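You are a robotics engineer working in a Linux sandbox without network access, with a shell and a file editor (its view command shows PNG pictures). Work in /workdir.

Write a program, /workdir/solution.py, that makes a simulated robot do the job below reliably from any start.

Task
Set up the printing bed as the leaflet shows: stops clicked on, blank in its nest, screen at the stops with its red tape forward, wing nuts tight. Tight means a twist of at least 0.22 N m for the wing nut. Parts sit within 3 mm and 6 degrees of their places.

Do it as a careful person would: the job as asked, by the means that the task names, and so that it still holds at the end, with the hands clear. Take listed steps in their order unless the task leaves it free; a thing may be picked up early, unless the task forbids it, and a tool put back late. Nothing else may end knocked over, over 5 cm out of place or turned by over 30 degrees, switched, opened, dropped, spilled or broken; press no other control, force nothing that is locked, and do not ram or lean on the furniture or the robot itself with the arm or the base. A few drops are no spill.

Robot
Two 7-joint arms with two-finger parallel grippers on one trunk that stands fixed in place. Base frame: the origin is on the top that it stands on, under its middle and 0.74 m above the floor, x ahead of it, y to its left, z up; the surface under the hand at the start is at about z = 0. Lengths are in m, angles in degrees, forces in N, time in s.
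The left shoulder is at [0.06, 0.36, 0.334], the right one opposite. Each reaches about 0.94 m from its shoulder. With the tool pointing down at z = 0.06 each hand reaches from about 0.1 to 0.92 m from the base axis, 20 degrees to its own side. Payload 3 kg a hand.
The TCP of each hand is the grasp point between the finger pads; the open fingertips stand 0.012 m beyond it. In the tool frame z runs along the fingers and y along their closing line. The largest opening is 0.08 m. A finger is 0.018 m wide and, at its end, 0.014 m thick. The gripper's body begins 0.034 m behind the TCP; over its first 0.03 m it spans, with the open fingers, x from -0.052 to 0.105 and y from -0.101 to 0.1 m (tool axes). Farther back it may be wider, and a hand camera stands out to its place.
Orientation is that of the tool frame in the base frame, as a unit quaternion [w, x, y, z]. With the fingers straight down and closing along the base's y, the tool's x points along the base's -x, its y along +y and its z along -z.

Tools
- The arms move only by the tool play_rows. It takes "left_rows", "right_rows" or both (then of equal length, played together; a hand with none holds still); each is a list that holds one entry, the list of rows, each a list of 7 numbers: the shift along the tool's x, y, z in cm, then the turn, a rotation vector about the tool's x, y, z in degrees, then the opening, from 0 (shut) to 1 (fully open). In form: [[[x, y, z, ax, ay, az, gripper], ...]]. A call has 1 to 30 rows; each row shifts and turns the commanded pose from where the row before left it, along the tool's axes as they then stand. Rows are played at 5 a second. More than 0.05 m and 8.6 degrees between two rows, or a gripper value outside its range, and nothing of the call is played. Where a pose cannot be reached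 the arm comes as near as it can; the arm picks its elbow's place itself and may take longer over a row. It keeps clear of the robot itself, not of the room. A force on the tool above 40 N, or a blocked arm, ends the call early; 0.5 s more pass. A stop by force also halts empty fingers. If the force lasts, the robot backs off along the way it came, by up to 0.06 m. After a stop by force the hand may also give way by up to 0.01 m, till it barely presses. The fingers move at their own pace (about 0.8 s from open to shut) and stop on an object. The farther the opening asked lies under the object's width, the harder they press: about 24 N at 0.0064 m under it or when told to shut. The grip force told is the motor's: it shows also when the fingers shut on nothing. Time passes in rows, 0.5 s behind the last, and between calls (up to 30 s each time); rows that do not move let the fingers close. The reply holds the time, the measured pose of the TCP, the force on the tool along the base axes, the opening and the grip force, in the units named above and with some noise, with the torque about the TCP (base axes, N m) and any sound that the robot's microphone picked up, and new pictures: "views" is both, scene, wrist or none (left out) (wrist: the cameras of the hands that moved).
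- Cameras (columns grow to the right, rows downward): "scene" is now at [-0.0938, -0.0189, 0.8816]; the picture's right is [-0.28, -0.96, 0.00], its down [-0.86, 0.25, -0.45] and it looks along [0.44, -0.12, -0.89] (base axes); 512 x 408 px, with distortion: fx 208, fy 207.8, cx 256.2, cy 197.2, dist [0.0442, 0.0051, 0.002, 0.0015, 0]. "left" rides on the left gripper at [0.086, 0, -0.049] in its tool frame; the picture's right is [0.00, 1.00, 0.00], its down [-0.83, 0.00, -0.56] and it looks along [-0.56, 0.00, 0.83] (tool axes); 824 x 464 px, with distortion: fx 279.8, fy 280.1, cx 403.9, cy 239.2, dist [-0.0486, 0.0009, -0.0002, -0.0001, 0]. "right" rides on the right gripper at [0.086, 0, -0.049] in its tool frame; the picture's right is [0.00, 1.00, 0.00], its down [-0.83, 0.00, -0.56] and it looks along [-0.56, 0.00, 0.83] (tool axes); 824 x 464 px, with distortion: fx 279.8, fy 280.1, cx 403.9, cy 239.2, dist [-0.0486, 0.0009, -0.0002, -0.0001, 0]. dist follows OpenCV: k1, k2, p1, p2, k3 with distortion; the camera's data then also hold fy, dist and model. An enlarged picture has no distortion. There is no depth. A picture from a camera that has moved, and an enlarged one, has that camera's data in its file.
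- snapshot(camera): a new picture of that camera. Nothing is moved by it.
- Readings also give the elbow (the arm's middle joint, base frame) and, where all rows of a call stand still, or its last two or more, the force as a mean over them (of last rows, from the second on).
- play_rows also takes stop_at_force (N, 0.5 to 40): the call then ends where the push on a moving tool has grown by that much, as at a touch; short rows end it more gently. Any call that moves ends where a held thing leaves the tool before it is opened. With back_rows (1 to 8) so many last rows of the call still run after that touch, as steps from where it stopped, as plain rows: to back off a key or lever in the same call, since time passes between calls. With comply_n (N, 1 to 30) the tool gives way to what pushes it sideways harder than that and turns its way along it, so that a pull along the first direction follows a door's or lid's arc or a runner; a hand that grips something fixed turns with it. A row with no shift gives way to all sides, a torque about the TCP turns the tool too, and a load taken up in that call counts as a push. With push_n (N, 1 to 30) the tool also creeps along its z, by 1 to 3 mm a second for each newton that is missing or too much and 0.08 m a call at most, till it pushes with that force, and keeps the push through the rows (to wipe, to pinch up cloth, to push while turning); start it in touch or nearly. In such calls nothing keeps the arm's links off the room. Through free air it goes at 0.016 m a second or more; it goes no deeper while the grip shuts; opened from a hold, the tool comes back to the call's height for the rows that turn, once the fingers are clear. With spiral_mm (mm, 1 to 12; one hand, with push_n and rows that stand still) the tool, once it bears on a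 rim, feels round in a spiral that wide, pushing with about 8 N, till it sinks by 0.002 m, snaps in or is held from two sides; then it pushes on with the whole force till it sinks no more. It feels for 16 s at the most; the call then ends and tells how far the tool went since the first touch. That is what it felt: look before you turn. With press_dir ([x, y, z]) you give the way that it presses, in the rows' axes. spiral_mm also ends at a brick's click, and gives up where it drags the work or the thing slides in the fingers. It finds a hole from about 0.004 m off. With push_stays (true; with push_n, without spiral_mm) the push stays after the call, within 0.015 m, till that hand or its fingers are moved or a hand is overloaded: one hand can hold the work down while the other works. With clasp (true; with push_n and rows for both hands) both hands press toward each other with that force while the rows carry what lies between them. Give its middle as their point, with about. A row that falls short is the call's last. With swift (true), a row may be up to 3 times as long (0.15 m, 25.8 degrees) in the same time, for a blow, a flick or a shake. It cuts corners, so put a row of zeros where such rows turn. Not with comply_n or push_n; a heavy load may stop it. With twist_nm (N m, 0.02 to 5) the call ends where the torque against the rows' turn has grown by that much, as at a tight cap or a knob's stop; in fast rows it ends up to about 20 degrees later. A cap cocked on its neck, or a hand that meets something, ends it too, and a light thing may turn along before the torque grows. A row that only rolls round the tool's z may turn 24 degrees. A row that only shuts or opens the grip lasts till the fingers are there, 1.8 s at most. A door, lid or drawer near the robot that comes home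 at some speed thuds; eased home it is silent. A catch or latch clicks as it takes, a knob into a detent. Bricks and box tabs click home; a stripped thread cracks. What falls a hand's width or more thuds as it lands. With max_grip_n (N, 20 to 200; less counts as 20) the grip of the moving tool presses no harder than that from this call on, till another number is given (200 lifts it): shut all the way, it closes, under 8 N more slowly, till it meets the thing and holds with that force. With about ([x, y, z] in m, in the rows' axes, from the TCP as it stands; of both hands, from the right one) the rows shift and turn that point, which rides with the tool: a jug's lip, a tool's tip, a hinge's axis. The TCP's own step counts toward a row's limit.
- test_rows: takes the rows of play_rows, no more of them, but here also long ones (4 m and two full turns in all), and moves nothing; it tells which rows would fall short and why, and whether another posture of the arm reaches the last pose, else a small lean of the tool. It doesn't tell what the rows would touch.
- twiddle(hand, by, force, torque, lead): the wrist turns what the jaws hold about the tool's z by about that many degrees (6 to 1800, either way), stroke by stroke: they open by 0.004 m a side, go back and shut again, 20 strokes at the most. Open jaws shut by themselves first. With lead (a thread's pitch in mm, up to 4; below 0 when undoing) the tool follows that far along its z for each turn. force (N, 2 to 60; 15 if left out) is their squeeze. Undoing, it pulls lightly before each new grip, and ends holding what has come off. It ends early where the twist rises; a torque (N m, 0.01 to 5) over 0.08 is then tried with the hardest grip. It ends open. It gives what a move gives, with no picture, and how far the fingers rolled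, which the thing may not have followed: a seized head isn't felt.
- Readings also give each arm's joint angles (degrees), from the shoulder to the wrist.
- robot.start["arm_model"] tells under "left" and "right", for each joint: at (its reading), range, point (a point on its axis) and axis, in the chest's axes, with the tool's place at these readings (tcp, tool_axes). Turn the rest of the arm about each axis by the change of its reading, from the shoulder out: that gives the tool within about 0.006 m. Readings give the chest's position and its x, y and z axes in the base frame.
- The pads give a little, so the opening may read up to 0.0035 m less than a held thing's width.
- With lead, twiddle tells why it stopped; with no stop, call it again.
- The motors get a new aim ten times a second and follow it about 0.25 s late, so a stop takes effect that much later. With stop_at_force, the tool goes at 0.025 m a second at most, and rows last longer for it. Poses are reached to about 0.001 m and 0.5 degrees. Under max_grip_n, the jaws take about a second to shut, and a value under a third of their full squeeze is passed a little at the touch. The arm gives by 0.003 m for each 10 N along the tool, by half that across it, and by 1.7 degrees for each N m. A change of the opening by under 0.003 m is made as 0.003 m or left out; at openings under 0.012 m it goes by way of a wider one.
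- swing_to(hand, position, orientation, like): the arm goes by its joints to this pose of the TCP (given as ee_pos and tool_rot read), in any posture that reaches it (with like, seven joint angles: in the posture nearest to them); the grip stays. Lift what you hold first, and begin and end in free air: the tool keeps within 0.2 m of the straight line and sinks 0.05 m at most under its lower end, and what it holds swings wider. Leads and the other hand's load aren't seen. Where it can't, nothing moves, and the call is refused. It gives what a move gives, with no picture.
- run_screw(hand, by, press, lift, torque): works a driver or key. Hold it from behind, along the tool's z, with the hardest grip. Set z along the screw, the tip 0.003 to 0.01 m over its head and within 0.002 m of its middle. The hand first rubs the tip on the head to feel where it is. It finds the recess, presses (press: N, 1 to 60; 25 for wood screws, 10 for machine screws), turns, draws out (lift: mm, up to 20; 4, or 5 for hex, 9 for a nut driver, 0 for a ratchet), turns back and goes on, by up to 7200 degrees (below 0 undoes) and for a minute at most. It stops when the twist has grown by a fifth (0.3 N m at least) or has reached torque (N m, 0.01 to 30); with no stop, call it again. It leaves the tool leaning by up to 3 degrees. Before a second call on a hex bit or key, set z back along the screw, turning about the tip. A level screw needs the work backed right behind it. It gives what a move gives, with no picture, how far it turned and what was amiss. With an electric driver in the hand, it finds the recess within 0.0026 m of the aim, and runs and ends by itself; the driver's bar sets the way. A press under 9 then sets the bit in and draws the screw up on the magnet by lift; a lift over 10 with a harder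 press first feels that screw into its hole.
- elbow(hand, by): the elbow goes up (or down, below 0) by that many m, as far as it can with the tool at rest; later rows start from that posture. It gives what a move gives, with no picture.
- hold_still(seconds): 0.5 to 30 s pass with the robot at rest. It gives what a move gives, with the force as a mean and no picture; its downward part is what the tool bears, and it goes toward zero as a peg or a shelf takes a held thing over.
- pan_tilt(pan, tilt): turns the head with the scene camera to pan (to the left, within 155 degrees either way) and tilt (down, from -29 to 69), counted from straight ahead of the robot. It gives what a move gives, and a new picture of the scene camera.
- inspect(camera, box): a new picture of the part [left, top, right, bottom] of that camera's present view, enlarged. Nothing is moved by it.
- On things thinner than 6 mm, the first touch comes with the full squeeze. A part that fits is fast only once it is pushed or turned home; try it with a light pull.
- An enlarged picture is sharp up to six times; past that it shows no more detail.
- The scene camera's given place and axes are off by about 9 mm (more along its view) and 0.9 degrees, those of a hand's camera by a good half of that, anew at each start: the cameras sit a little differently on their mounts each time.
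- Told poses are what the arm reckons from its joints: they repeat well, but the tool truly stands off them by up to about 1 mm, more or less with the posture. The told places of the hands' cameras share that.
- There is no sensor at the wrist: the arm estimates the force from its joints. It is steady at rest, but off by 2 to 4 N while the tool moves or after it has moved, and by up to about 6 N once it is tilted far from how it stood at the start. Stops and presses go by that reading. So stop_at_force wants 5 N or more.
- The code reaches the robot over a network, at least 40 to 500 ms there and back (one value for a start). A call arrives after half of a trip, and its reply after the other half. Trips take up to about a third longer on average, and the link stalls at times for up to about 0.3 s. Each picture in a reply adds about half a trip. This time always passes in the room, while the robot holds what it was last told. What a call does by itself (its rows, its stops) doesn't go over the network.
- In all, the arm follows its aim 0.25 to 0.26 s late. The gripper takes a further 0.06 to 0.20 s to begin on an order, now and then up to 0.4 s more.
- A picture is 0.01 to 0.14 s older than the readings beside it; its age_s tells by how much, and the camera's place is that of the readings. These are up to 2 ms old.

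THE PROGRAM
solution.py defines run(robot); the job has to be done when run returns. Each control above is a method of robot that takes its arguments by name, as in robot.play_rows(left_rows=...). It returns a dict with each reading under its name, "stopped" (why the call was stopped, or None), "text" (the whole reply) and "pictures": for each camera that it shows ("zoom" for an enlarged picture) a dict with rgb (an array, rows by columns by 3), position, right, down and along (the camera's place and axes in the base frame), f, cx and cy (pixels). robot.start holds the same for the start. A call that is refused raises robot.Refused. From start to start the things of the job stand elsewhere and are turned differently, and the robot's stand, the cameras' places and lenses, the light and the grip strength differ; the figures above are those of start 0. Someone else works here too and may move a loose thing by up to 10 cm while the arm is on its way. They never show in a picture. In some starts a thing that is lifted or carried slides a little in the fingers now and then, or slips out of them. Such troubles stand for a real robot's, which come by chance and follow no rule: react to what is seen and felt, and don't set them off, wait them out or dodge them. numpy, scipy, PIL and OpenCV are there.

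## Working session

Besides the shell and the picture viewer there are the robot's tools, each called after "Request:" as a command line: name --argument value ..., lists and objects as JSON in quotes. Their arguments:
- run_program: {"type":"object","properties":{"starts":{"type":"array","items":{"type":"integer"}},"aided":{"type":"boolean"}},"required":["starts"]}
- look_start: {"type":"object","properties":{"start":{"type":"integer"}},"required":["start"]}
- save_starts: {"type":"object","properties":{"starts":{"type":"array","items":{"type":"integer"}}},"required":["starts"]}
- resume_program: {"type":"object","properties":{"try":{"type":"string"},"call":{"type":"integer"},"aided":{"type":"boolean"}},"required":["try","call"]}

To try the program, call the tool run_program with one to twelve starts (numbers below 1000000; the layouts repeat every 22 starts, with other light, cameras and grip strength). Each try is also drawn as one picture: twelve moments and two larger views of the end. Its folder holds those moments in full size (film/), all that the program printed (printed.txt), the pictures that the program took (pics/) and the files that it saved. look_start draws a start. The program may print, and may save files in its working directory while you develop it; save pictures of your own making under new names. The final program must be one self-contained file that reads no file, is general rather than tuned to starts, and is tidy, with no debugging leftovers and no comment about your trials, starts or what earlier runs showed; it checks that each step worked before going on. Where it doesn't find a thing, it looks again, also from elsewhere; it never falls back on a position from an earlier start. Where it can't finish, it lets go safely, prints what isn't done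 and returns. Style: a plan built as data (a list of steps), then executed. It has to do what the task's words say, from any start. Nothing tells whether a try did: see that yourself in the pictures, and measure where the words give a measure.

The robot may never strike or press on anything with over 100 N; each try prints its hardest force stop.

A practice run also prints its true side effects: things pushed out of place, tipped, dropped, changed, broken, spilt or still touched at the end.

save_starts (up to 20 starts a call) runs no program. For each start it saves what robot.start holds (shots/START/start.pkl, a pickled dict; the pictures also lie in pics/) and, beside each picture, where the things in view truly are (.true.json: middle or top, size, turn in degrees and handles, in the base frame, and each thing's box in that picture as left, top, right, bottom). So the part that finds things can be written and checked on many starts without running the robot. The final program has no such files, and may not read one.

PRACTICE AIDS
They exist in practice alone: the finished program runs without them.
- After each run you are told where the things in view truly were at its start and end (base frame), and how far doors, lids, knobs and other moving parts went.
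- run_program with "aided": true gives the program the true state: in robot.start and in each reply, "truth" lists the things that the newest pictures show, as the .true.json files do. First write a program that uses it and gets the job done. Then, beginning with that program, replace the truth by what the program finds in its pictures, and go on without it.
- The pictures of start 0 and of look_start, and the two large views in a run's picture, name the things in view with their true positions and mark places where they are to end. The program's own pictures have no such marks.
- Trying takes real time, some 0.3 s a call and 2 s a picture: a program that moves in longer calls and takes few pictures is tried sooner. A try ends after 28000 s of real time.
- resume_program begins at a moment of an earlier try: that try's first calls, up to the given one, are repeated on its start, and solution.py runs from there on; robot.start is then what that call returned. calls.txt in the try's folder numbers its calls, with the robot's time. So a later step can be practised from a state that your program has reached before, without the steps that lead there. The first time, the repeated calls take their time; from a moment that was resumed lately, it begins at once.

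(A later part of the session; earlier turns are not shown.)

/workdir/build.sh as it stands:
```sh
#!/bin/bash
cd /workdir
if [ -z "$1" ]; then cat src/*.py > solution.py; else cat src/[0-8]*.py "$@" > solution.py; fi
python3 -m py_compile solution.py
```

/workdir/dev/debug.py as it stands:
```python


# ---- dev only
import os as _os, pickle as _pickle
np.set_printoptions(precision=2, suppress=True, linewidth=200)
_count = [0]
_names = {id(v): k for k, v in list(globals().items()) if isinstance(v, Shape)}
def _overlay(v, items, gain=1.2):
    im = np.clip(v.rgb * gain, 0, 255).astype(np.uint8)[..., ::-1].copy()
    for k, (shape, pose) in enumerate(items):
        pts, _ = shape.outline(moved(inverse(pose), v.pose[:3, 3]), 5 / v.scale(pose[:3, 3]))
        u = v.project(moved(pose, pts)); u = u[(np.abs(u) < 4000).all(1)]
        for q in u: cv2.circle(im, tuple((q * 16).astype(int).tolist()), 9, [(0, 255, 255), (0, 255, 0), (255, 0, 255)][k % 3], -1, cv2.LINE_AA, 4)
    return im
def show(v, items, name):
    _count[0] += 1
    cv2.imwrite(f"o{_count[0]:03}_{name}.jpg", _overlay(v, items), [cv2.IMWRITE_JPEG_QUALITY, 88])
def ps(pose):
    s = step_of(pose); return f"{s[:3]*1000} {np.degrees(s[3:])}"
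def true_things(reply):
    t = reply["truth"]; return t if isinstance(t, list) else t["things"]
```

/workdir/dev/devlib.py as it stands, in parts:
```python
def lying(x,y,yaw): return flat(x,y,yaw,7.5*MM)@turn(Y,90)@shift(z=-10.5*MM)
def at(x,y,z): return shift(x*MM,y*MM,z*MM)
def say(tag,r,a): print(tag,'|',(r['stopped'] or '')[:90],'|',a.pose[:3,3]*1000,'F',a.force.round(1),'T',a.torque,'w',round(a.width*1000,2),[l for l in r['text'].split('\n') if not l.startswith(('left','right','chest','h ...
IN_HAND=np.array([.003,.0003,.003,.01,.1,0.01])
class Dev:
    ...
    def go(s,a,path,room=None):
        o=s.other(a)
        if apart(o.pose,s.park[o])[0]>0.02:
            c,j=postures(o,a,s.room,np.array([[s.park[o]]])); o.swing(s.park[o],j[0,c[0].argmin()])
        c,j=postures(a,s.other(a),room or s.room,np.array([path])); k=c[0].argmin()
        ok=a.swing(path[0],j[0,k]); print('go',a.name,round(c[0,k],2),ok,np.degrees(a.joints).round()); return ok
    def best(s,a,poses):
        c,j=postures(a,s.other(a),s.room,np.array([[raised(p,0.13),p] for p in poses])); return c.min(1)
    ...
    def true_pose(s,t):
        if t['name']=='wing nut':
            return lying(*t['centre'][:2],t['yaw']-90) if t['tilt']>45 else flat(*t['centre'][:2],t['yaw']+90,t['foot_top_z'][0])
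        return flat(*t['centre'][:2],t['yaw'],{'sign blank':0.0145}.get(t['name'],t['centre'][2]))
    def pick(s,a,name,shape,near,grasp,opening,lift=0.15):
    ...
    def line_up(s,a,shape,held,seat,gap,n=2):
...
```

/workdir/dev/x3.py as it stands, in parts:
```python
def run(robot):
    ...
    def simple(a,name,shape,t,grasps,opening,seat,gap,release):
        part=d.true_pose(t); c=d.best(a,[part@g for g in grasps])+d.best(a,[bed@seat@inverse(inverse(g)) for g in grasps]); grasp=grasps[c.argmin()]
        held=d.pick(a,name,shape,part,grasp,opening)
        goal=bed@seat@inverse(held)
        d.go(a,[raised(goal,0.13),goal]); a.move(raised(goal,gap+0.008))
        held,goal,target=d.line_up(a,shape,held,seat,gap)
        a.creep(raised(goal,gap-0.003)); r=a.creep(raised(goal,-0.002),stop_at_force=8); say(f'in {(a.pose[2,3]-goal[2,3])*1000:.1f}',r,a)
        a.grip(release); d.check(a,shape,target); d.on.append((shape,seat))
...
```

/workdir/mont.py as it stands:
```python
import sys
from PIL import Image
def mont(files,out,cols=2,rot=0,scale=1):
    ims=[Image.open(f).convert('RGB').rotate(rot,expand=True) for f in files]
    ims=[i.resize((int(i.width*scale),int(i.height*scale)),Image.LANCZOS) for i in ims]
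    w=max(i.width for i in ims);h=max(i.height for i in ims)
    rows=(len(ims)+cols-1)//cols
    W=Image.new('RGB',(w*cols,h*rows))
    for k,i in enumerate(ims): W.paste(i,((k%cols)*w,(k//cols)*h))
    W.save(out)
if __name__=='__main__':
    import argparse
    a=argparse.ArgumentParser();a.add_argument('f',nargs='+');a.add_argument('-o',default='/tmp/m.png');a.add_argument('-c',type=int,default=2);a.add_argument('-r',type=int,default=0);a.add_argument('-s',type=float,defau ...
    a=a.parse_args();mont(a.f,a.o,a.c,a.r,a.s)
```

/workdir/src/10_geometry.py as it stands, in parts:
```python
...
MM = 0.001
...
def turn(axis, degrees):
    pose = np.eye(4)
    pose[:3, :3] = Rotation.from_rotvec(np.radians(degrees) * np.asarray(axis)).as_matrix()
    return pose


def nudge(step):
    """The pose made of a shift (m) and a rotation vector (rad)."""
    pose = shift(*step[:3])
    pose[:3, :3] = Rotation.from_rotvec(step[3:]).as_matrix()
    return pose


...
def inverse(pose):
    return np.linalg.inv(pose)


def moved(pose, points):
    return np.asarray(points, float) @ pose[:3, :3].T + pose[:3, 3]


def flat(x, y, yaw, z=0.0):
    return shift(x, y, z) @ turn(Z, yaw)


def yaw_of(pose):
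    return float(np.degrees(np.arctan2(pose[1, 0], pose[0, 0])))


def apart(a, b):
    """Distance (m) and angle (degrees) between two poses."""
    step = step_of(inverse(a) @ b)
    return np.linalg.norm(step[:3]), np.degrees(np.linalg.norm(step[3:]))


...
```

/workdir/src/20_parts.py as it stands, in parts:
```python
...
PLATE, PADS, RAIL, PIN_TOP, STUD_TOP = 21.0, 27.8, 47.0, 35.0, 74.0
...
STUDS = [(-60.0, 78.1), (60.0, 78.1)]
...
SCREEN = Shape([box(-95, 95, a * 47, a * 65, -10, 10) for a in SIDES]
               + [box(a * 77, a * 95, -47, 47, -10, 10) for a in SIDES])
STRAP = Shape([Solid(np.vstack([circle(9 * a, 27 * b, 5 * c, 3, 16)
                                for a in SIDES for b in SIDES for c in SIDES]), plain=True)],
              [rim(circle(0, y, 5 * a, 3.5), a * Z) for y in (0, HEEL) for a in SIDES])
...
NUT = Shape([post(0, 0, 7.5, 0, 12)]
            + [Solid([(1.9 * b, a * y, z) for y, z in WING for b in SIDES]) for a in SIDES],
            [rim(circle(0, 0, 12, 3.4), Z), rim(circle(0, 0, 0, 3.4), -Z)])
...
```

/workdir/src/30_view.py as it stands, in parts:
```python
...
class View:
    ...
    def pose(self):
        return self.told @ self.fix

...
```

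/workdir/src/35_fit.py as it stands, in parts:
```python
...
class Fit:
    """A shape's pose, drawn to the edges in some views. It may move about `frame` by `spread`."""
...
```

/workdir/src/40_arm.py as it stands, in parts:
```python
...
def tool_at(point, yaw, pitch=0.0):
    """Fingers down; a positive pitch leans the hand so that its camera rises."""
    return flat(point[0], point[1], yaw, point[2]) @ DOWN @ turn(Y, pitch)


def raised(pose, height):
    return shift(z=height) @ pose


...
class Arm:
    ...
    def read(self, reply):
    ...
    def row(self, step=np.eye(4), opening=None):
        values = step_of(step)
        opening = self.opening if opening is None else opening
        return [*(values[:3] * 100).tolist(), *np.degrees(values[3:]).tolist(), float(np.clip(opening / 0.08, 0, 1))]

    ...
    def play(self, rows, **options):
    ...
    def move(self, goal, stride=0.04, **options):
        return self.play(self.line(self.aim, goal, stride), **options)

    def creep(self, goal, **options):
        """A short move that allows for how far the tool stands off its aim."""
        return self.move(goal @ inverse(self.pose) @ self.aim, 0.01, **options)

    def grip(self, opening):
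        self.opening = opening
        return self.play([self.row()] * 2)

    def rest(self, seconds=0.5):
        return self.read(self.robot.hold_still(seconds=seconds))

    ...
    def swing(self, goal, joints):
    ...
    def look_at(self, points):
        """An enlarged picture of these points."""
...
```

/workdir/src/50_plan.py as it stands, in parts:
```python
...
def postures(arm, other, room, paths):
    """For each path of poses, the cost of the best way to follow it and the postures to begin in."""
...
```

View /tmp/m.png

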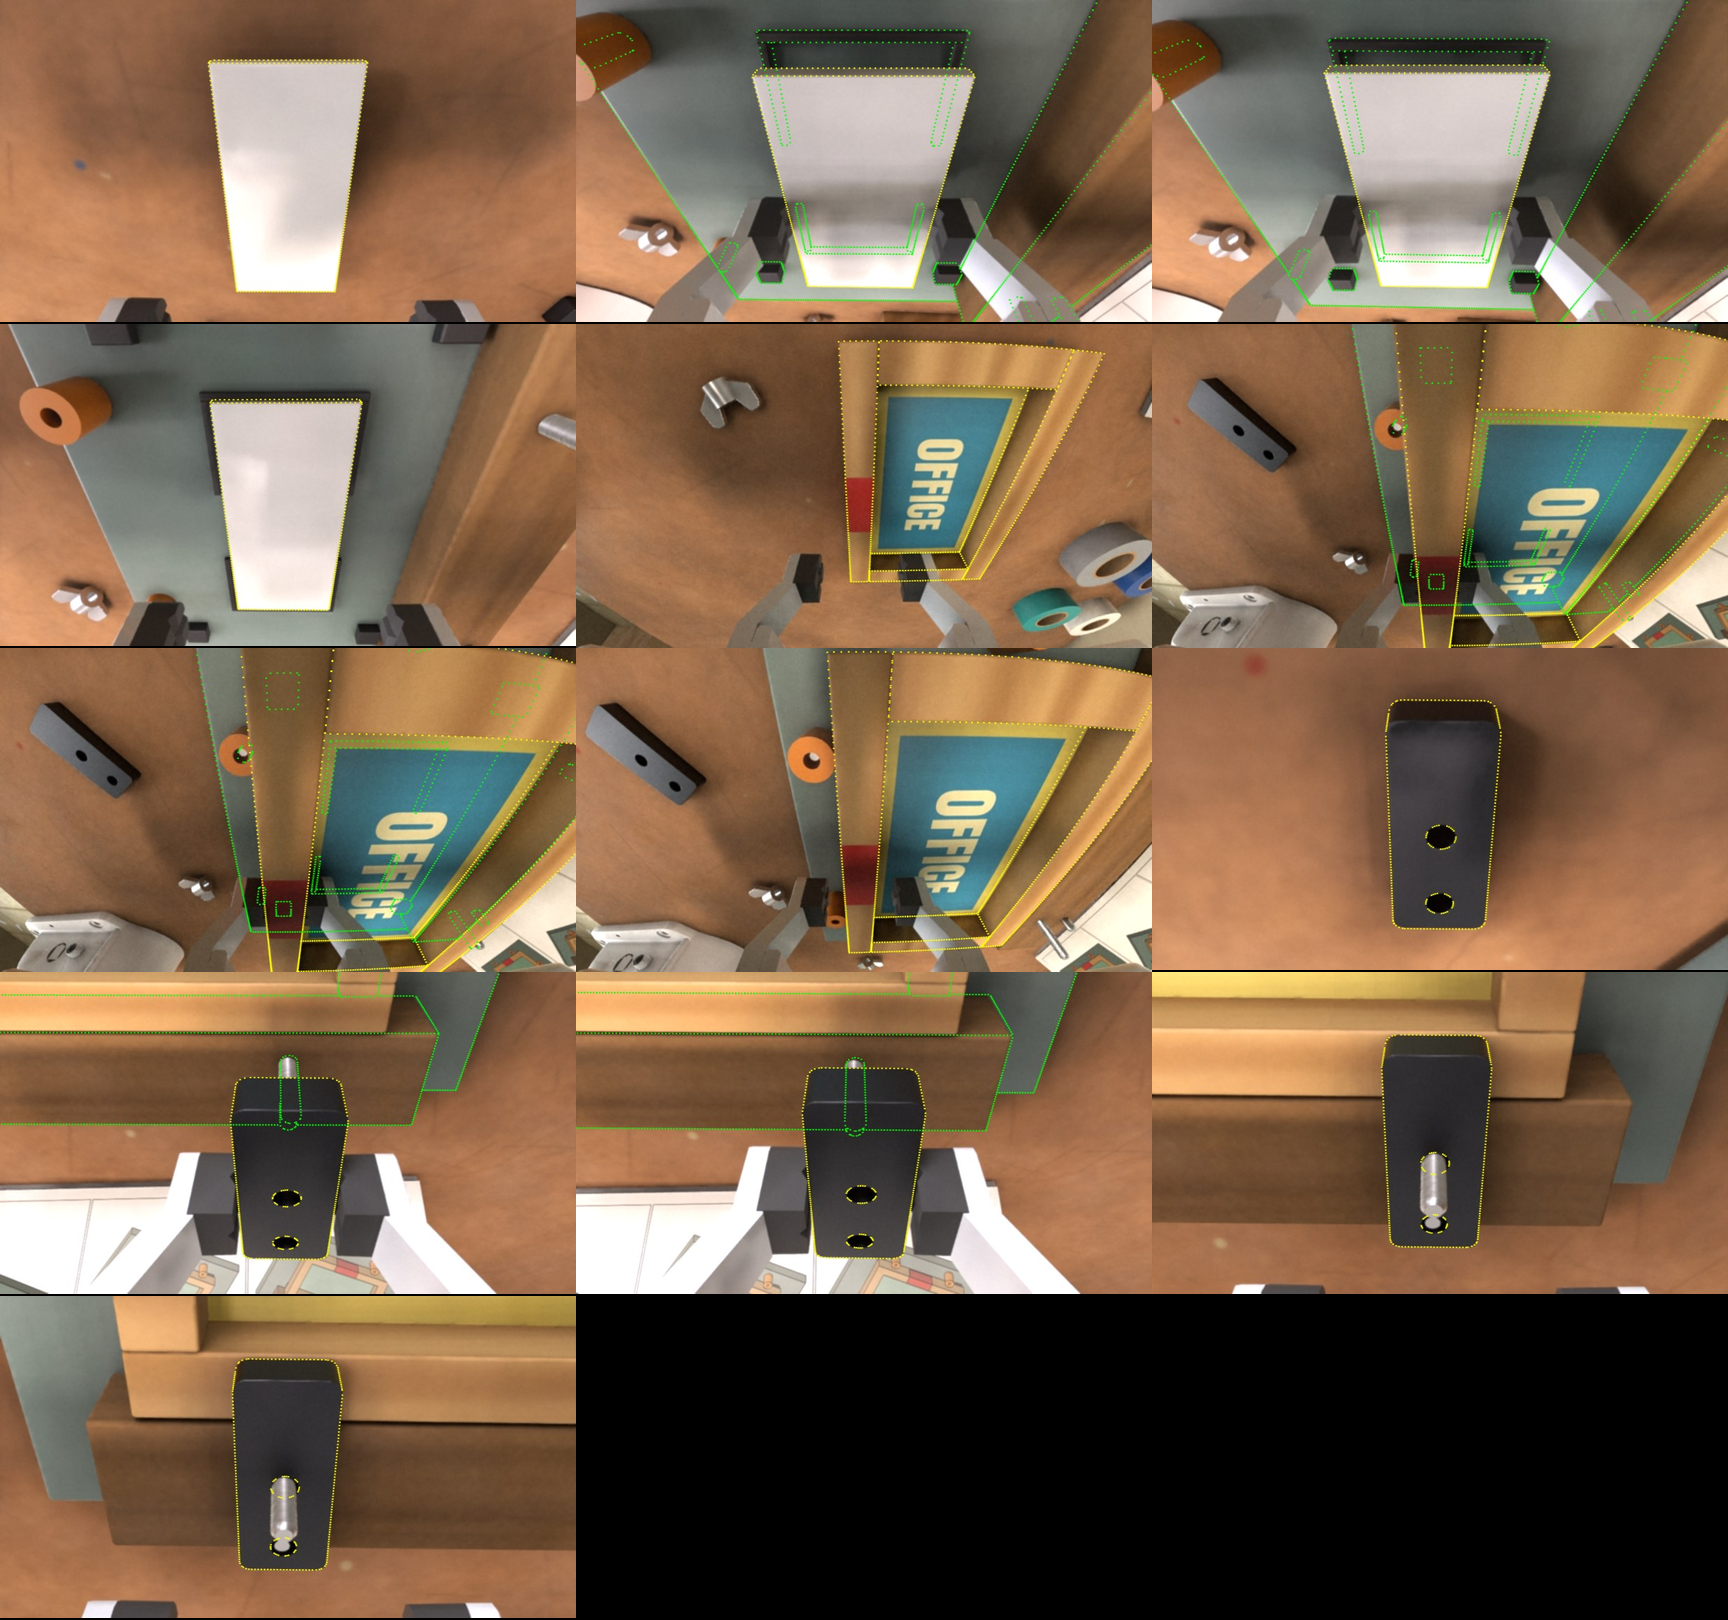

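```bash
cd /workdir; cat >> dev/devlib.py <<'EOF'
class Resumed:
    def __init__(s, robot, n=0):
        s.r=robot; st=_pickle.load(open(f'/workdir/shots/{n}/start.pkl','rb'))
        now=robot.hold_still(seconds=0.5)
        pics={c:robot.snapshot(camera=c)['pictures'][c] for c in ('left','right')}
        s.start={**st,**now,'pictures':{**st['pictures'],**pics},'truth':robot.snapshot(camera='scene').get('truth',[])}
    def __getattr__(s,k): return getattr(s.r,k)
def fixof(v): return nudge(np.r_[np.array(v[:3])*MM,np.radians(v[3:])])
EOF
cat > dev/x4.py <<'EOF'
def run(robot):
    robot=Resumed(robot); d=Dev(robot); L,R=d.L,d.R
    R.fix=fixof([-1.67,-0.09,-2.76,-0.14,0.24,0.06]); L.fix=fixof([-1.57,1.1,1.56,-0.2,-0.45,0.12])
    d.bed=flat(0.3425,-0.1285,-90.3); d.on=[(SCREEN,at(0,0,PADS+10))]+[(STRAP,at(*s,RAIL+5.5)) for s in STUDS]
    a=R; near=lying(0.298,-0.373,-73)
    g=tool_at(moved(near,[0,0,0.015])+[0,0,0.009],-73,45); grasp=inverse(near)@g
    print('costs',d.best(R,[g]),d.best(L,[g]))
    held=d.pick(a,'wing nut',NUT,near,grasp,0.056,lift=0.06)
    v=a.look_at(moved(a.pose@held,NUT.corners*1.2)); f=Fit([v],NUT,v.tool@held,IN_HAND,(3,2,1.2,.6,.4),frame=v.tool); print('held',round(f.quality,2),f.count,ps(inverse(v.tool)@f.pose@inverse(held))); held=inverse(v.tool)@f.pose; show(v,[(NUT,f.pose)],'held')
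    a.move(raised(a.aim,0.08))
    spots=[tool_at((0.42,-0.42,0.02),y,-25) for y in range(-180,180,30)]; c=d.best(a,spots); print(c.round(1)); goal=spots[c.argmin()]
    goal=raised(goal,-moved(goal@held,NUT.corners)[:,2].min())
    d.go(a,[raised(goal,0.13),goal]); a.move(raised(goal,0.012))
    v=a.look_at(moved(a.pose@held,NUT.corners*1.2)); f=Fit([v],NUT,v.tool@held,IN_HAND,(3,2,1.2,.6,.4),frame=v.tool); print('held',round(f.quality,2),f.count,ps(inverse(v.tool)@f.pose@inverse(held))); held=inverse(v.tool)@f.pose; show(v,[(NUT,f.pose)],'held')
    goal=raised(goal,-moved(goal@held,NUT.corners)[:,2].min())
    say('down',a.creep(raised(goal,0.0003),stop_at_force=8),a); print(ps(a.pose@held))
    a.grip(0.056); near=flat(*(a.pose@held)[:2,3],yaw_of(a.pose@held))
    a.move(raised(a.aim,0.04)); v=a.look_at(moved(near,NUT.corners*1.5)); f=Fit([v],NUT,near); print('stands',f.quality,ps(f.pose)); show(v,[(NUT,f.pose)],'stands'); near=f.pose
    a.move(raised(a.aim,0.1))
    grasps=[tool_at((0,0,0.019),y) for y in (0,180)]; grasp=grasps[d.best(a,[near@g for g in grasps]).argmin()]
    g=near@grasp; d.go(a,[raised(g,0.14),g]); a.move(raised(g,0.04))
    v=a.look_at(moved(near,NUT.corners*1.5)); f=Fit([v],NUT,near); print('stands',f.quality,ps(f.pose)); show(v,[(NUT,f.pose)],'stands'); near=f.pose
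    g=near@grasp; a.move(raised(g,0.015)); a.creep(raised(g,0.007)); say('down',a.creep(g,stop_at_force=12),a); held=inverse(a.pose)@near; say('grip',a.grip(0),a)
    a.move(raised(a.aim,0.15))
    seat=at(*STUDS[1],STUD_TOP)
    goals=[d.bed@seat@turn(Z,y)@inverse(held) for y in range(0,360,30)]
    c,j=postures(a,L,d.room,np.array([[raised(p,0.08),p,p@turn(Z,90),p@turn(Z,180)] for p in goals])); print(c.min(1).round(1)); k=np.unravel_index(c.argmin(),c.shape); print(np.degrees(j[k]).round())
    goal=goals[k[0]]; seat=seat@turn(Z,30*k[0]); a.swing(raised(goal,0.08),j[k]); a.move(raised(goal,0.014))
    held,goal,target=d.line_up(a,NUT,held,seat,0.006)
    print('goal',ps(goal)); print(repr(goal)); print(repr(held))
    a.creep(raised(goal,0.003))
    for k in range(6):
        r=a.move(raised(a.aim,-0.0015)); say(f'in {(a.pose[2,3]-goal[2,3])*1000:.1f}',r,a)
        if a.force[2]>7: break
    v=a.look_at(moved(target,NUT.corners*1.6)); show(v,[(NUT,a.pose@held)],'on')
EOF
./build.sh dev/debug.py dev/devlib.py dev/x4.py
```

```text
(no output)
```

Request:
resume_program --try "runs/013_start0" --call 201 --aided true

```text
start 0: the program ran to its end; ended at 302 s after 49 calls; force stops 0; side effects: sp nut is still touched; picture: runs/014_start0/film.png
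truly, at the start (base frame, m): printing bed middle [0.355, -0.13, 0.037], turned -90.0 degrees; sign blank middle [0.248, 0.138, 0.015], turned -63.0 degrees; printing screen middle [0.423, -0.454, 0.01], turned -95.0 degrees; clamp strap middle [0.163, -0.073, 0.005], turned -144.0 degrees; clamp strap middle [0.477, 0.141, 0.005], turned -77.0 degrees; register stop middle [0.221, 0.015, 0.01], turned -12.0 degrees; register stop middle [0.355, 0.099, 0.01], turned 99.0 degrees; register stop middle [0.482, 0.203, 0.01], turned -82.0 degrees; wing nut middle [0.202, -0.206, 0.008], turned -52.0 degrees; wing nut middle [0.298, -0.373, 0.008], turned 17.0 degrees; printing leaflet middle [0.655, -0.19, 0.133], turned -88.0 degrees; reflective tape roll middle [0.62, -0.55, 0.013], turned 180.0 degrees; reflective tape roll middle [0.7, -0.48, 0.013], turned 180.0 degrees; reflective tape roll middle [0.61, -0.67, 0.013], turned 180.0 degrees; reflective tape roll middle [0.72, -0.6, 0.013], turned 180.0 degrees
truly, at the end (base frame, m): printing bed middle [0.354, -0.129, 0.037], turned -91.0 degrees; printing screen middle [0.342, -0.131, 0.038], turned -91.0 degrees; clamp strap middle [0.42, -0.069, 0.053], turned -91.0 degrees; clamp strap middle [0.419, -0.189, 0.053], turned -90.0 degrees; register stop middle [0.343, -0.024, 0.031], turned -9.0 degrees; register stop middle [0.267, -0.188, 0.031], turned -97.0 degrees; wing nut middle [0.202, -0.206, 0.008], turned -52.0 degrees; wing nut middle [0.419, -0.189, 0.078], turned 89.0 degrees; printing leaflet middle [0.655, -0.19, 0.133], turned -88.0 degrees; wooden block middle [0.248, 0.138, 0.006], turned -63.0 degrees; reflective tape roll middle [0.7, -0.48, 0.013], turned 180.0 degrees; reflective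 tape roll middle [0.62, -0.55, 0.013], turned 180.0 degrees
costs [inf] [inf]
go right inf True [-105.  -79.   84.  158.   71.  126.  -13.]
wing nut 0.62 419 [ 0.   -0.36  0.23] [-0.52  0.    0.  ]
down |  | [ 299.3 -378.2   17. ] F [-2.  -0.6  1.5] T [-0.12 -0.12 -0.04] w 55.8 []
grip |  | [ 299.2 -377.4   16.7] F [-1.9 -1.1  1.2] T [ 0.07 -0.14 -0.03] w 35.2 []
up |  | [ 299.3 -377.7   76.4] F [-2.  -0.4 -1.7] T [ 0.27 -0.24  0.11] w 35.2 []
rest |  | [ 299.3 -377.7   76.2] F [-2.  -0.3 -1.3] T [ 0.29 -0.27  0.11] w 35.2 []
held 0.71 534 [-0.43  0.06 -0.66] [-0.1   0.01  0.04]
[0.4 1.4 inf 2.2 2.8 2.4 2.2 2.9 inf inf inf 1.5]
go right 0.37 False [-105.  -79.   84.  158.   71.  126.  -14.]
held 0.75 536 [ 0.28  0.04 -0.28] [-0.11 -0.08 -0.13]
down |  | [ 417.5 -421.5   31.4] F [-1.7 -0.9  1. ] T [ 0.05 -0.17  0.05] w 35.2 []
[ 414.36 -421.4    14.34] [  32.04    2.08 -175.96]
stands 0.5320491378453858 [ 415.06 -420.95    0.  ] [  0.     0.   179.62]
go right 0.83 True [ -9. -12.  -1. 163.  -0.  29.  -9.]
stands 0.5900161400345925 [ 415.47 -421.25    0.  ] [  -0.     -0.   -179.01]
down |  | [ 416.1 -420.9   19.6] F [-0.8 -1.8  0.4] T [0.11 0.06 0.12] w 56.3 []
grip |  | [ 416.  -421.    19.5] F [-0.8 -1.6  0.4] T [0.09 0.06 0.11] w 35.2 []
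[0.9 0.4 0.4 0.4 0.5 inf inf inf inf inf inf 3.2]
[  26.   -9.   -1.  156.    0.   33. -154.]
held 0.63 406 [ 0.88  0.34 -0.8 ] [-0.02  0.22 -0.19]
bed 0.59 759 [ 0.26 -0.65  0.3 ] [0.   0.   0.27]
err [-0.9  -0.71  0.7 ] [-0.1  -0.1  -0.17]
held 0.65 429 [ 0.04  0.04 -0.02] [ 0.08  0.03 -0.09]
bed 0.57 727 [ 0.63 -0.76  0.25] [0.   0.   0.29]
err [-0.23  0.29 -0.44] [-0.17 -0.14 -0.09]
goal [ 418.27 -189.09   93.04] [179.94  -0.39  -0.75]
array([[ 1.  , -0.  , -0.01,  0.42],
       [-0.  , -1.  , -0.  , -0.19],
       [-0.01,  0.  , -1.  ,  0.09],
       [ 0.  ,  0.  ,  0.  ,  1.  ]])
array([[ 1.  , -0.  , -0.01,  0.  ],
       [-0.  , -1.  ,  0.  ,  0.  ],
       [-0.01, -0.  , -1.  ,  0.02],
       [ 0.  ,  0.  ,  0.  ,  1.  ]])
in 1.7 |  | [ 418.3 -189.7   94.7] F [ 0.3 -1.2  1. ] T [0.19 0.05 0.15] w 35.2 []
in -0.4 |  | [ 418.4 -189.9   92.6] F [ 0.5 -1.1  1.1] T [-0.03  0.16  0.1 ] w 35.2 []
in -0.9 |  | [ 418.2 -189.4   92.1] F [ 2.8 -1.3  2. ] T [ 0.13 -0.1   0.14] w 35.2 []
in -3.0 |  | [ 418.2 -189.    90. ] F [ 0.9 -1.3  1. ] T [0.28 0.12 0.17] w 35.2 []
in -5.0 |  | [ 418.3 -189.2   88. ] F [ 0.7 -1.3  0.9] T [0.1  0.15 0.18] w 35.2 []
in -6.2 |  | [ 418.4 -189.1   86.8] F [ 1.2 -1.1  0.6] T [-0.02  0.13  0.04] w 35.2 []
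```

```bash
cd /workdir; d=runs/014_start0; tail -5 $d/calls.txt; python3 mont.py $d/o00[1-58]*.jpg -c 3 -s 0.7
```

```text
245 298.7 s play_rows
246 299.6 s play_rows
247 300.5 s play_rows
248 301.4 s play_rows
249 301.5 s inspect
```

View /tmp/m.png

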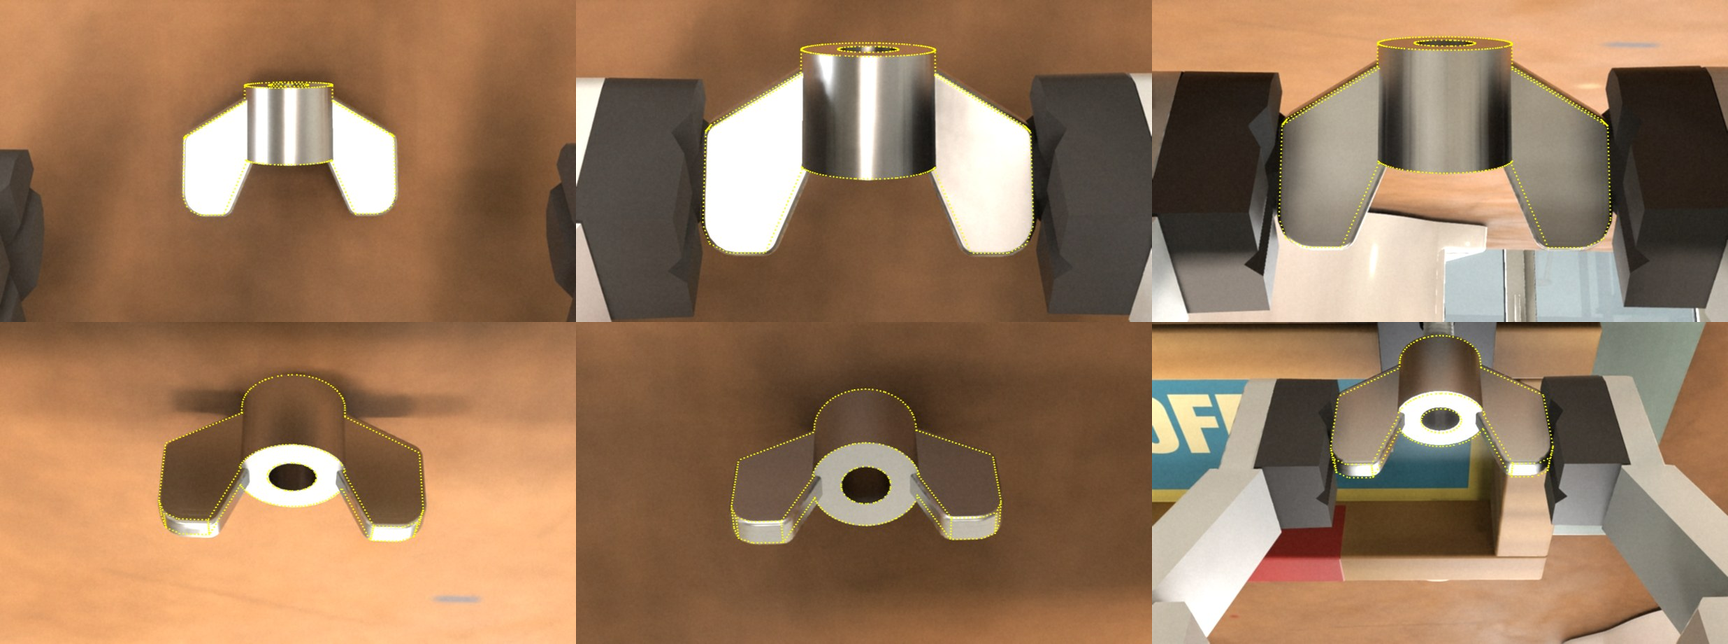

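```bash
cd /workdir; cat > dev/x5.py <<'EOF'
def run(robot):
    robot=Resumed(robot); d=Dev(robot); L,R=d.L,d.R
    R.fix=fixof([-1.67,-0.09,-2.76,-0.14,0.24,0.06]); a=R; a.opening=0
    z0=0.093
    for k in range(14):
        r=a.move(raised(a.aim,-0.001)); say(f'in {(a.pose[2,3]-z0)*1000:.1f}',r,a)
        if a.force[2]>7: break
    for k in range(2):
        r=a.play([a.row(turn(Z,22.5))]*4); say(f'turn {(a.pose[2,3]-z0)*1000:.1f}',r,a)
    for k in range(5):
        r=a.read(robot.twiddle(hand='right',by=720,lead=1.0,torque=0.15)); print(r['time_s']); say(f'tw {(a.pose[2,3]-z0)*1000:.1f}',r,a)
        r=robot.snapshot(camera='right'); print([(t['centre'],t['yaw'],t['tilt']) for t in true_things(r) if t['name']=='wing nut'])
EOF
./build.sh dev/debug.py dev/devlib.py dev/x5.py
```

```text
(no output)
```

Request:
resume_program --try "runs/014_start0" --call 248 --aided true

```text
start 0: the program ran to its end; ended at 509 s after 17 calls; force stops 0; side effects: none; picture: runs/015_start0/film.png
truly, at the start (base frame, m): printing bed middle [0.355, -0.13, 0.037], turned -90.0 degrees; sign blank middle [0.248, 0.138, 0.015], turned -63.0 degrees; printing screen middle [0.423, -0.454, 0.01], turned -95.0 degrees; clamp strap middle [0.163, -0.073, 0.005], turned -144.0 degrees; clamp strap middle [0.477, 0.141, 0.005], turned -77.0 degrees; register stop middle [0.221, 0.015, 0.01], turned -12.0 degrees; register stop middle [0.355, 0.099, 0.01], turned 99.0 degrees; register stop middle [0.482, 0.203, 0.01], turned -82.0 degrees; wing nut middle [0.202, -0.206, 0.008], turned -52.0 degrees; wing nut middle [0.298, -0.373, 0.008], turned 17.0 degrees; printing leaflet middle [0.655, -0.19, 0.133], turned -88.0 degrees; reflective tape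 roll middle [0.62, -0.55, 0.013], turned 180.0 degrees; reflective tape roll middle [0.7, -0.48, 0.013], turned 180.0 degrees; reflective tape roll middle [0.61, -0.67, 0.013], turned 180.0 degrees; reflective tape roll middle [0.72, -0.6, 0.013], turned 180.0 degrees
truly, at the end (base frame, m): printing bed middle [0.352, -0.129, 0.037], turned -91.0 degrees; printing screen middle [0.34, -0.131, 0.038], turned -91.0 degrees; clamp strap middle [0.419, -0.07, 0.053], turned -91.0 degrees; clamp strap middle [0.417, -0.19, 0.053], turned -91.0 degrees; register stop middle [0.343, -0.024, 0.031], turned -10.0 degrees; register stop middle [0.267, -0.067, 0.032], turned 95.0 degrees; register stop middle [0.265, -0.187, 0.031], turned -97.0 degrees; wing nut middle [0.202, -0.206, 0.008], turned -52.0 degrees; wing nut middle [0.417, -0.19, 0.068], turned 114.0 degrees; printing leaflet middle [0.655, -0.19, 0.133], turned -88.0 degrees; wooden block middle [0.248, 0.138, 0.006], turned -63.0 degrees; reflective tape roll middle [0.7, -0.48, 0.013], turned 180.0 degrees; reflective tape roll middle [0.62, -0.55, 0.013], turned 180.0 degrees
in -2.7 |  | [ 418.1 -189.1   90.3] F [-4.7 -2.1 12.9] T [ 0.19 -0.14  0.19] w 35.5 []
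turn -6.9 |  | [ 419.3 -189.5   86.1] F [ 3.2  0.3 -1. ] T [0.01 0.06 0.13] w 35.5 []
turn -7.0 |  | [ 418.4 -189.3   86. ] F [ 4.3 -0.8 -1.5] T [0.1  0.02 0.08] w 35.5 []
360.3
tw -6.7 |  | [ 419.1 -189.4   86.3] F [ 1.1 -1.8 -1.2] T [0.17 0.03 0.1 ] w 54.1 ['fingers rolled: 720.0', 'strokes: 6']
[([0.202, -0.206, 0.008], -52.0, 90), ([0.419, -0.189, 0.073], -90.0, 0)]
414.9
tw -7.2 |  | [ 419.2 -189.5   85.8] F [-0.8 -1.8 -0.2] T [ 0.34 -0.14  0.09] w 54.1 ['fingers rolled: 720.0', 'strokes: 6']
[([0.202, -0.206, 0.008], -52.0, 90), ([0.418, -0.19, 0.071], -89.0, 0)]
469.4
tw -8.3 |  | [ 417.7 -189.8   84.7] F [-0.8 -2.  -0.2] T [0.13 0.12 0.15] w 54.1 ['fingers rolled: 720.0', 'strokes: 6']
[([0.202, -0.206, 0.008], -52.0, 90), ([0.417, -0.19, 0.069], -89.0, 0)]
495.4
tw -8.8 | the twist at the wrist rose to the torque asked for | [ 417.6 -189.9   84.2] F [-1.  -1.9  0.5] T [ 0.06 -0.19  0.01] w 54.1 ['fingers rolled: 124.0', 'strokes: 4']
[([0.202, -0.206, 0.008], -52.0, 90), ([0.417, -0.19, 0.068], 123.0, 0)]
508.3
tw -9.1 | the twist at the wrist rose to the torque asked for | [ 417.9 -189.8   83.9] F [-1.5 -0.1  1.1] T [ 0.08 -0.12 -0.11] w 54.1 ['fingers rolled: 2.0', 'strokes: 2']
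[([0.202, -0.206, 0.008], -52.0, 90), ([0.417, -0.19, 0.068], 114.0, 0)]
```

```bash
cd /workdir; tail -3 runs/015_start0/calls.txt; cat > dev/x5.py <<'EOF'
def run(robot):
    robot=Resumed(robot); d=Dev(robot); L,R=d.L,d.R
    R.fix=fixof([-1.67,-0.09,-2.76,-0.14,0.24,0.06]); a=R
    def state():
        r=robot.snapshot(camera='right'); T=true_things(r); print([(t['centre'],t['yaw'],t['tilt']) for t in T if t['name'] in('printing bed',) or t['name']=='wing nut' and t['centre'][2]>0.03]); return T
    T=state(); t=[t for t in T if t['name']=='wing nut' and t['centre'][2]>0.03][0]
    print(np.degrees(a.joints), yaw_of(a.pose))
    nut=flat(*t['centre'][:2],t['yaw']+90,0.0575)
    v=a.look_at(moved(nut,NUT.corners*1.5)); f=Fit([v],NUT,nut,np.array([.003,.003,.001,0,0,.2])); print(f.quality,ps(f.pose)); nut=f.pose; show(v,[(NUT,nut)],'n')
    g=min([nut@tool_at((0,0,0.019),y) for y in (0,180)],key=lambda g:apart(g,a.pose)[1])
    a.move(g); a.creep(g); say('open',a.rest(1),a); a.grip(0); say('shut',a.rest(1),a); y0=yaw_of(a.pose)
    for k in range(40):
        r=a.play([a.row(turn(Z,3))]+[a.row()]*3); say(f'{3*k+3} {yaw_of(a.pose)-y0:.1f}',r,a)
        if k%5==4: state()
        if k==0: print(r['text'])
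EOF
./build.sh dev/debug.py dev/devlib.py dev/x5.py
```

```text
263 495.6 s snapshot
264 508.3 s twiddle
265 508.5 s snapshot
```

Request:
resume_program --try "runs/015_start0" --call 265 --aided true

```text
start 0: the program ran to its end; ended at 579 s after 59 calls; force stops 0; side effects: sp nut is still touched; picture: runs/016_start0/film.png
truly, at the start (base frame, m): printing bed middle [0.355, -0.13, 0.037], turned -90.0 degrees; sign blank middle [0.248, 0.138, 0.015], turned -63.0 degrees; printing screen middle [0.423, -0.454, 0.01], turned -95.0 degrees; clamp strap middle [0.163, -0.073, 0.005], turned -144.0 degrees; clamp strap middle [0.477, 0.141, 0.005], turned -77.0 degrees; register stop middle [0.221, 0.015, 0.01], turned -12.0 degrees; register stop middle [0.355, 0.099, 0.01], turned 99.0 degrees; register stop middle [0.482, 0.203, 0.01], turned -82.0 degrees; wing nut middle [0.202, -0.206, 0.008], turned -52.0 degrees; wing nut middle [0.298, -0.373, 0.008], turned 17.0 degrees; printing leaflet middle [0.655, -0.19, 0.133], turned -88.0 degrees; reflective tape roll middle [0.62, -0.55, 0.013], turned 180.0 degrees; reflective tape roll middle [0.7, -0.48, 0.013], turned 180.0 degrees; reflective tape roll middle [0.61, -0.67, 0.013], turned 180.0 degrees; reflective tape roll middle [0.72, -0.6, 0.013], turned 180.0 degrees
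truly, at the end (base frame, m): printing bed middle [0.353, -0.13, 0.037], turned -91.0 degrees; printing screen middle [0.341, -0.132, 0.038], turned -91.0 degrees; clamp strap middle [0.42, -0.071, 0.053], turned -91.0 degrees; clamp strap middle [0.417, -0.191, 0.053], turned -91.0 degrees; register stop middle [0.343, -0.025, 0.031], turned -10.0 degrees; register stop middle [0.268, -0.068, 0.032], turned 95.0 degrees; register stop middle [0.265, -0.188, 0.031], turned -97.0 degrees; wing nut middle [0.202, -0.206, 0.008], turned -52.0 degrees; wing nut middle [0.418, -0.191, 0.068], turned 111.0 degrees; printing leaflet middle [0.655, -0.19, 0.133], turned -88.0 degrees; wooden block middle [0.248, 0.138, 0.006], turned -63.0 degrees; reflective tape roll middle [0.62, -0.55, 0.013], turned 180.0 degrees
-2.4  0.6  1.5] T [0.19 0.05 0.07] w 13.2 []
51 309.1 |  | [ 416.2 -190.4   77.5] F [-2.8  0.4  1.7] T [0.28 0.02 0.12] w 13.2 []
54 306.1 |  | [ 416.2 -190.3   77.5] F [-0.2 -1.1  0.4] T [ 0.23 -0.17  0.05] w 13.2 []
57 303.0 |  | [ 416.3 -190.3   77.5] F [-0.2 -0.7  1. ] T [ 0.04 -0.04  0.2 ] w 13.2 []
60 299.9 |  | [ 416.3 -190.2   77.5] F [-0.3 -0.3  0.6] T [ 0.08 -0.09  0.11] w 13.2 []
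[([0.353, -0.13, 0.037], -91.0, 0), ([0.418, -0.191, 0.068], 125.0, 0)]
63 297.0 |  | [ 416.3 -190.1   77.5] F [-0.3 -1.5  0.9] T [-0.02  0.04  0.08] w 13.2 []
66 294.1 |  | [ 416.6 -190.1   77.4] F [-0.6 -1.4  1. ] T [ 0.   -0.21 -0.03] w 13.2 []
69 291.2 |  | [ 416.6 -190.1   77.4] F [0.9 2.  0. ] T [0.19 0.06 0.11] w 13.2 []
72 288.0 |  | [ 416.8 -190.1   77.4] F [1.7 1.2 0.1] T [ 0.31 -0.05  0.07] w 13.3 []
75 284.8 |  | [ 417.  -190.2   77.5] F [1.1 1.1 0.6] T [0.01 0.05 0.02] w 13.7 []
[([0.353, -0.13, 0.037], -91.0, 0), ([0.418, -0.191, 0.068], 117.0, 0)]
78 281.8 |  | [ 417.1 -190.3   77.5] F [-0.2 -0.6 -0. ] T [0.12 0.03 0.1 ] w 13.8 []
81 278.8 |  | [ 417.  -190.1   77.5] F [-0.8 -1.5 -0.4] T [ 0.21 -0.08  0.11] w 13.9 []
84 276.1 |  | [ 417.2 -190.4   77.5] F [ 0.6  0.7 -0.1] T [ 0.06 -0.14  0.  ] w 13.9 []
87 273.0 |  | [ 417.3 -190.4   77.5] F [-0.5 -1.1 -0.4] T [ 0.01 -0.02  0.21] w 13.9 []
90 269.7 |  | [ 417.2 -190.2   77.5] F [-0.7 -0.8 -0.2] T [ 0.33 -0.04 -0.02] w 13.9 []
[([0.353, -0.13, 0.037], -91.0, 0), ([0.418, -0.191, 0.068], 117.0, 0)]
93 266.8 |  | [ 417.4 -190.5   77.5] F [ 0.2  0.8 -0.5] T [ 0.13 -0.3   0.03] w 13.9 []
96 263.8 |  | [ 417.3 -190.1   77.6] F [ 1.9 -1.7  0.6] T [ 0.33 -0.19 -0.17] w 13.8 []
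99 260.6 |  | [ 417.4 -190.3   77.6] F [ 2.2 -2.4  0.9] T [ 0.07 -0.09  0.14] w 13.7 []
102 257.7 |  | [ 417.5 -190.1   77.6] F [ 2.9  0.3 -0.6] T [ 0.12 -0.1  -0.07] w 13.3 []
105 254.7 |  | [ 417.5 -190.3   77.7] F [ 2.7  0.1 -0.8] T [ 0.11 -0.11 -0.1 ] w 13.2 []
[([0.353, -0.13, 0.037], -91.0, 0), ([0.418, -0.191, 0.068], 117.0, 0)]
108 251.7 |  | [ 417.6 -190.5   77.7] F [ 2.5 -3.  -1.1] T [ 0.18 -0.03  0.09] w 13.2 []
111 248.8 |  | [ 417.5 -190.2   77.7] F [ 3.7 -2.6 -0.9] T [ 0.   -0.11  0.38] w 13.0 []
114 246.1 |  | [ 417.6 -190.3   77.7] F [ 4.2  0.2 -1.4] T [ 0.03 -0.19  0.16] w 13.2 []
117 243.0 |  | [ 417.6 -190.4   77.7] F [ 4.5  0.  -1.5] T [ 0.05 -0.17  0.09] w 13.3 []
120 240.2 |  | [ 417.6 -190.4   77.7] F [ 4.9 -0.5 -1.6] T [0.15 0.02 0.12] w 13.3 []
[([0.353, -0.13, 0.037], -91.0, 0), ([0.418, -0.191, 0.068], 111.0, 0)]
```

```bash
cd /workdir; d=runs/016_start0; head -48 $d/printed.txt | cut -c1-220; python3 mont.py $d/o001*.jpg $(ls $d/pics/*right.png | tail -9 | sed -n '1p;2p;5p;7p;9p') -c 3 -s 0.7
```

```text
[([0.352, -0.129, 0.037], -91.0, 0), ([0.417, -0.19, 0.068], 114.0, 0)]
[ 56.4   8.7 -28.2 155.3  10.7  19.1  -5. ] -156.80763950667088
0.5701138879335617 [ 416.64 -190.42   58.61] [  -0.     -0.   -155.46]
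open |  | [ 417.  -190.5   77.8] F [-2.5  0.3 -0.2] T [-0.09 -0.25  0.16] w 54.1 []
shut |  | [ 417.  -190.4   77.8] F [-2.6  0.6 -0.1] T [-0.11 -0.26  0.06] w 35.2 []
3 -2.9 |  | [ 416.9 -190.3   77.8] F [-1.9  0.1 -0.2] T [-0.15 -0.28  0.02] w 35.2 []
time_s: 519.0
left_ee_pos: [0.3799, 0.3598, 0.6202]
left_tool_rot: [-0.001, 0.0, 1.0, 0.0]
left_wrist_force: [1.3, -0.1, 0.9]
left_mean force: [1.3, -0.09, 0.86]
left_wrist_torque: [-0.11, 0.19, -0.02]
left_gripper_width: 0.0404
left_finger_force: 0.1
left_joint angles: [-13.4, -35.4, 7.6, 108.5, 4.6, 106.7, -5.8]
left_elbow: [-0.0508, 0.323, 0.6391]
right_ee_pos: [0.4169, -0.1903, 0.0778]
right_tool_rot: [0.001, -0.188, 0.982, 0.001]
right_wrist_force: [-1.9, 0.0, -0.1]
right_mean force: [-1.87, 0.11, -0.15]
right_wrist_torque: [-0.15, -0.28, 0.02]
right_gripper_width: 0.0352
right_finger_force: 24.0
right_joint angles: [54.7, 9.6, -25.7, 156.2, 15.9, 15.6, -7.7]
right_elbow: [0.162, -0.2779, 0.6331]
right joints allow a turn about the tool's z of: [160.0, -260.0]
chest position: [-0.0, 0.0001, 0.3341]
chest axes: [[1.0, 0.0, 0.0], [0.0, 1.0, 0.0], [0.0, 0.0, 1.0]]
head pan, tilt: [-16.0, 63.1]
6 -6.0 |  | [ 416.9 -190.3   77.8] F [-0.4 -0.2  0.1] T [ 0.08 -0.02  0.  ] w 35.2 []
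9 -9.1 |  | [ 416.9 -190.3   77.7] F [-0.3 -0.4  0.2] T [-0.42 -0.18  0.38] w 35.2 []
12 -12.0 |  | [ 416.8 -190.3   77.7] F [-0.6 -0.7 -0.3] T [ 0.14 -0.02  0.11] w 35.2 []
15 -15.1 |  | [ 416.6 -190.2   77.8] F [-1.2 -0.8  0.4] T [0.01 0.13 0.18] w 35.1 []
[([0.353, -0.129, 0.037], -91.0, 0), ([0.417, -0.19, 0.068], 106.0, 0)]
18 -17.8 |  | [ 416.4 -190.3   77.8] F [-1.3 -0.9 -0.1] T [0.28 0.15 0.17] w 34.9 []
21 -20.9 |  | [ 417.2 -190.2   77.8] F [-2.   0.1  0.5] T [ 0.21 -0.3  -0.16] w 34.9 []
24 -23.8 |  | [ 416.6 -190.2   77.8] F [-1.4  2.4  0.6] T [ 0.1  -0.12 -0.01] w 34.7 []
27 332.7 |  | [ 416.5 -190.1   77.7] F [ 0.5 -0.7  0.3] T [0.03 0.12 0.05] w 34.3 []
30 330.0 |  | [ 416.5 -190.1   77.7] F [ 0.  -1.  -0.4] T [-0.1   0.01  0.03] w 33.9 []
[([0.353, -0.129, 0.037], -91.0, 0), ([0.417, -0.19, 0.068], 106.0, 0)]
33 326.6 |  | [ 416.8 -190.1   77.8] F [ 1.2  2.2 -0.6] T [ 0.33  0.   -0.16] w 33.3 []
36 323.4 |  | [ 416.5 -190.    77.8] F [-0.4  2.4 -1. ] T [-0.08 -0.07 -0.08] w 32.5 []
39 320.7 |  | [ 416.5 -190.    77.8] F [-3.1  2.7 -0.1] T [ 0.23 -0.1  -0.2 ] w 31.8 []
42 317.8 |  | [ 415.9 -190.6   77.6] F [-3.  -0.3  0.7] T [-0.07  0.   -0.04] w 13.0 []
45 314.9 |  | [ 416.  -190.5   77.6] F [-2.8  0.3  1.1] T [0.11 0.11 0.03] w 13.2 []
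[([0.353, -0.13, 0.037], -91.0, 0), ([0.418, -0.191, 0.068], 139.0, 0)]
48 312.0 |  | [ 416.1 -190.5   77.5] F [-2.4  0.6  1.5] T [0.19 0.05 0.07] w 13.2 []
51 309.1 |  | [ 416.2 -190.4   77.5] F [-2.8  0.4  1.7] T [0.28 0.02 0.12] w 13.2 []
```

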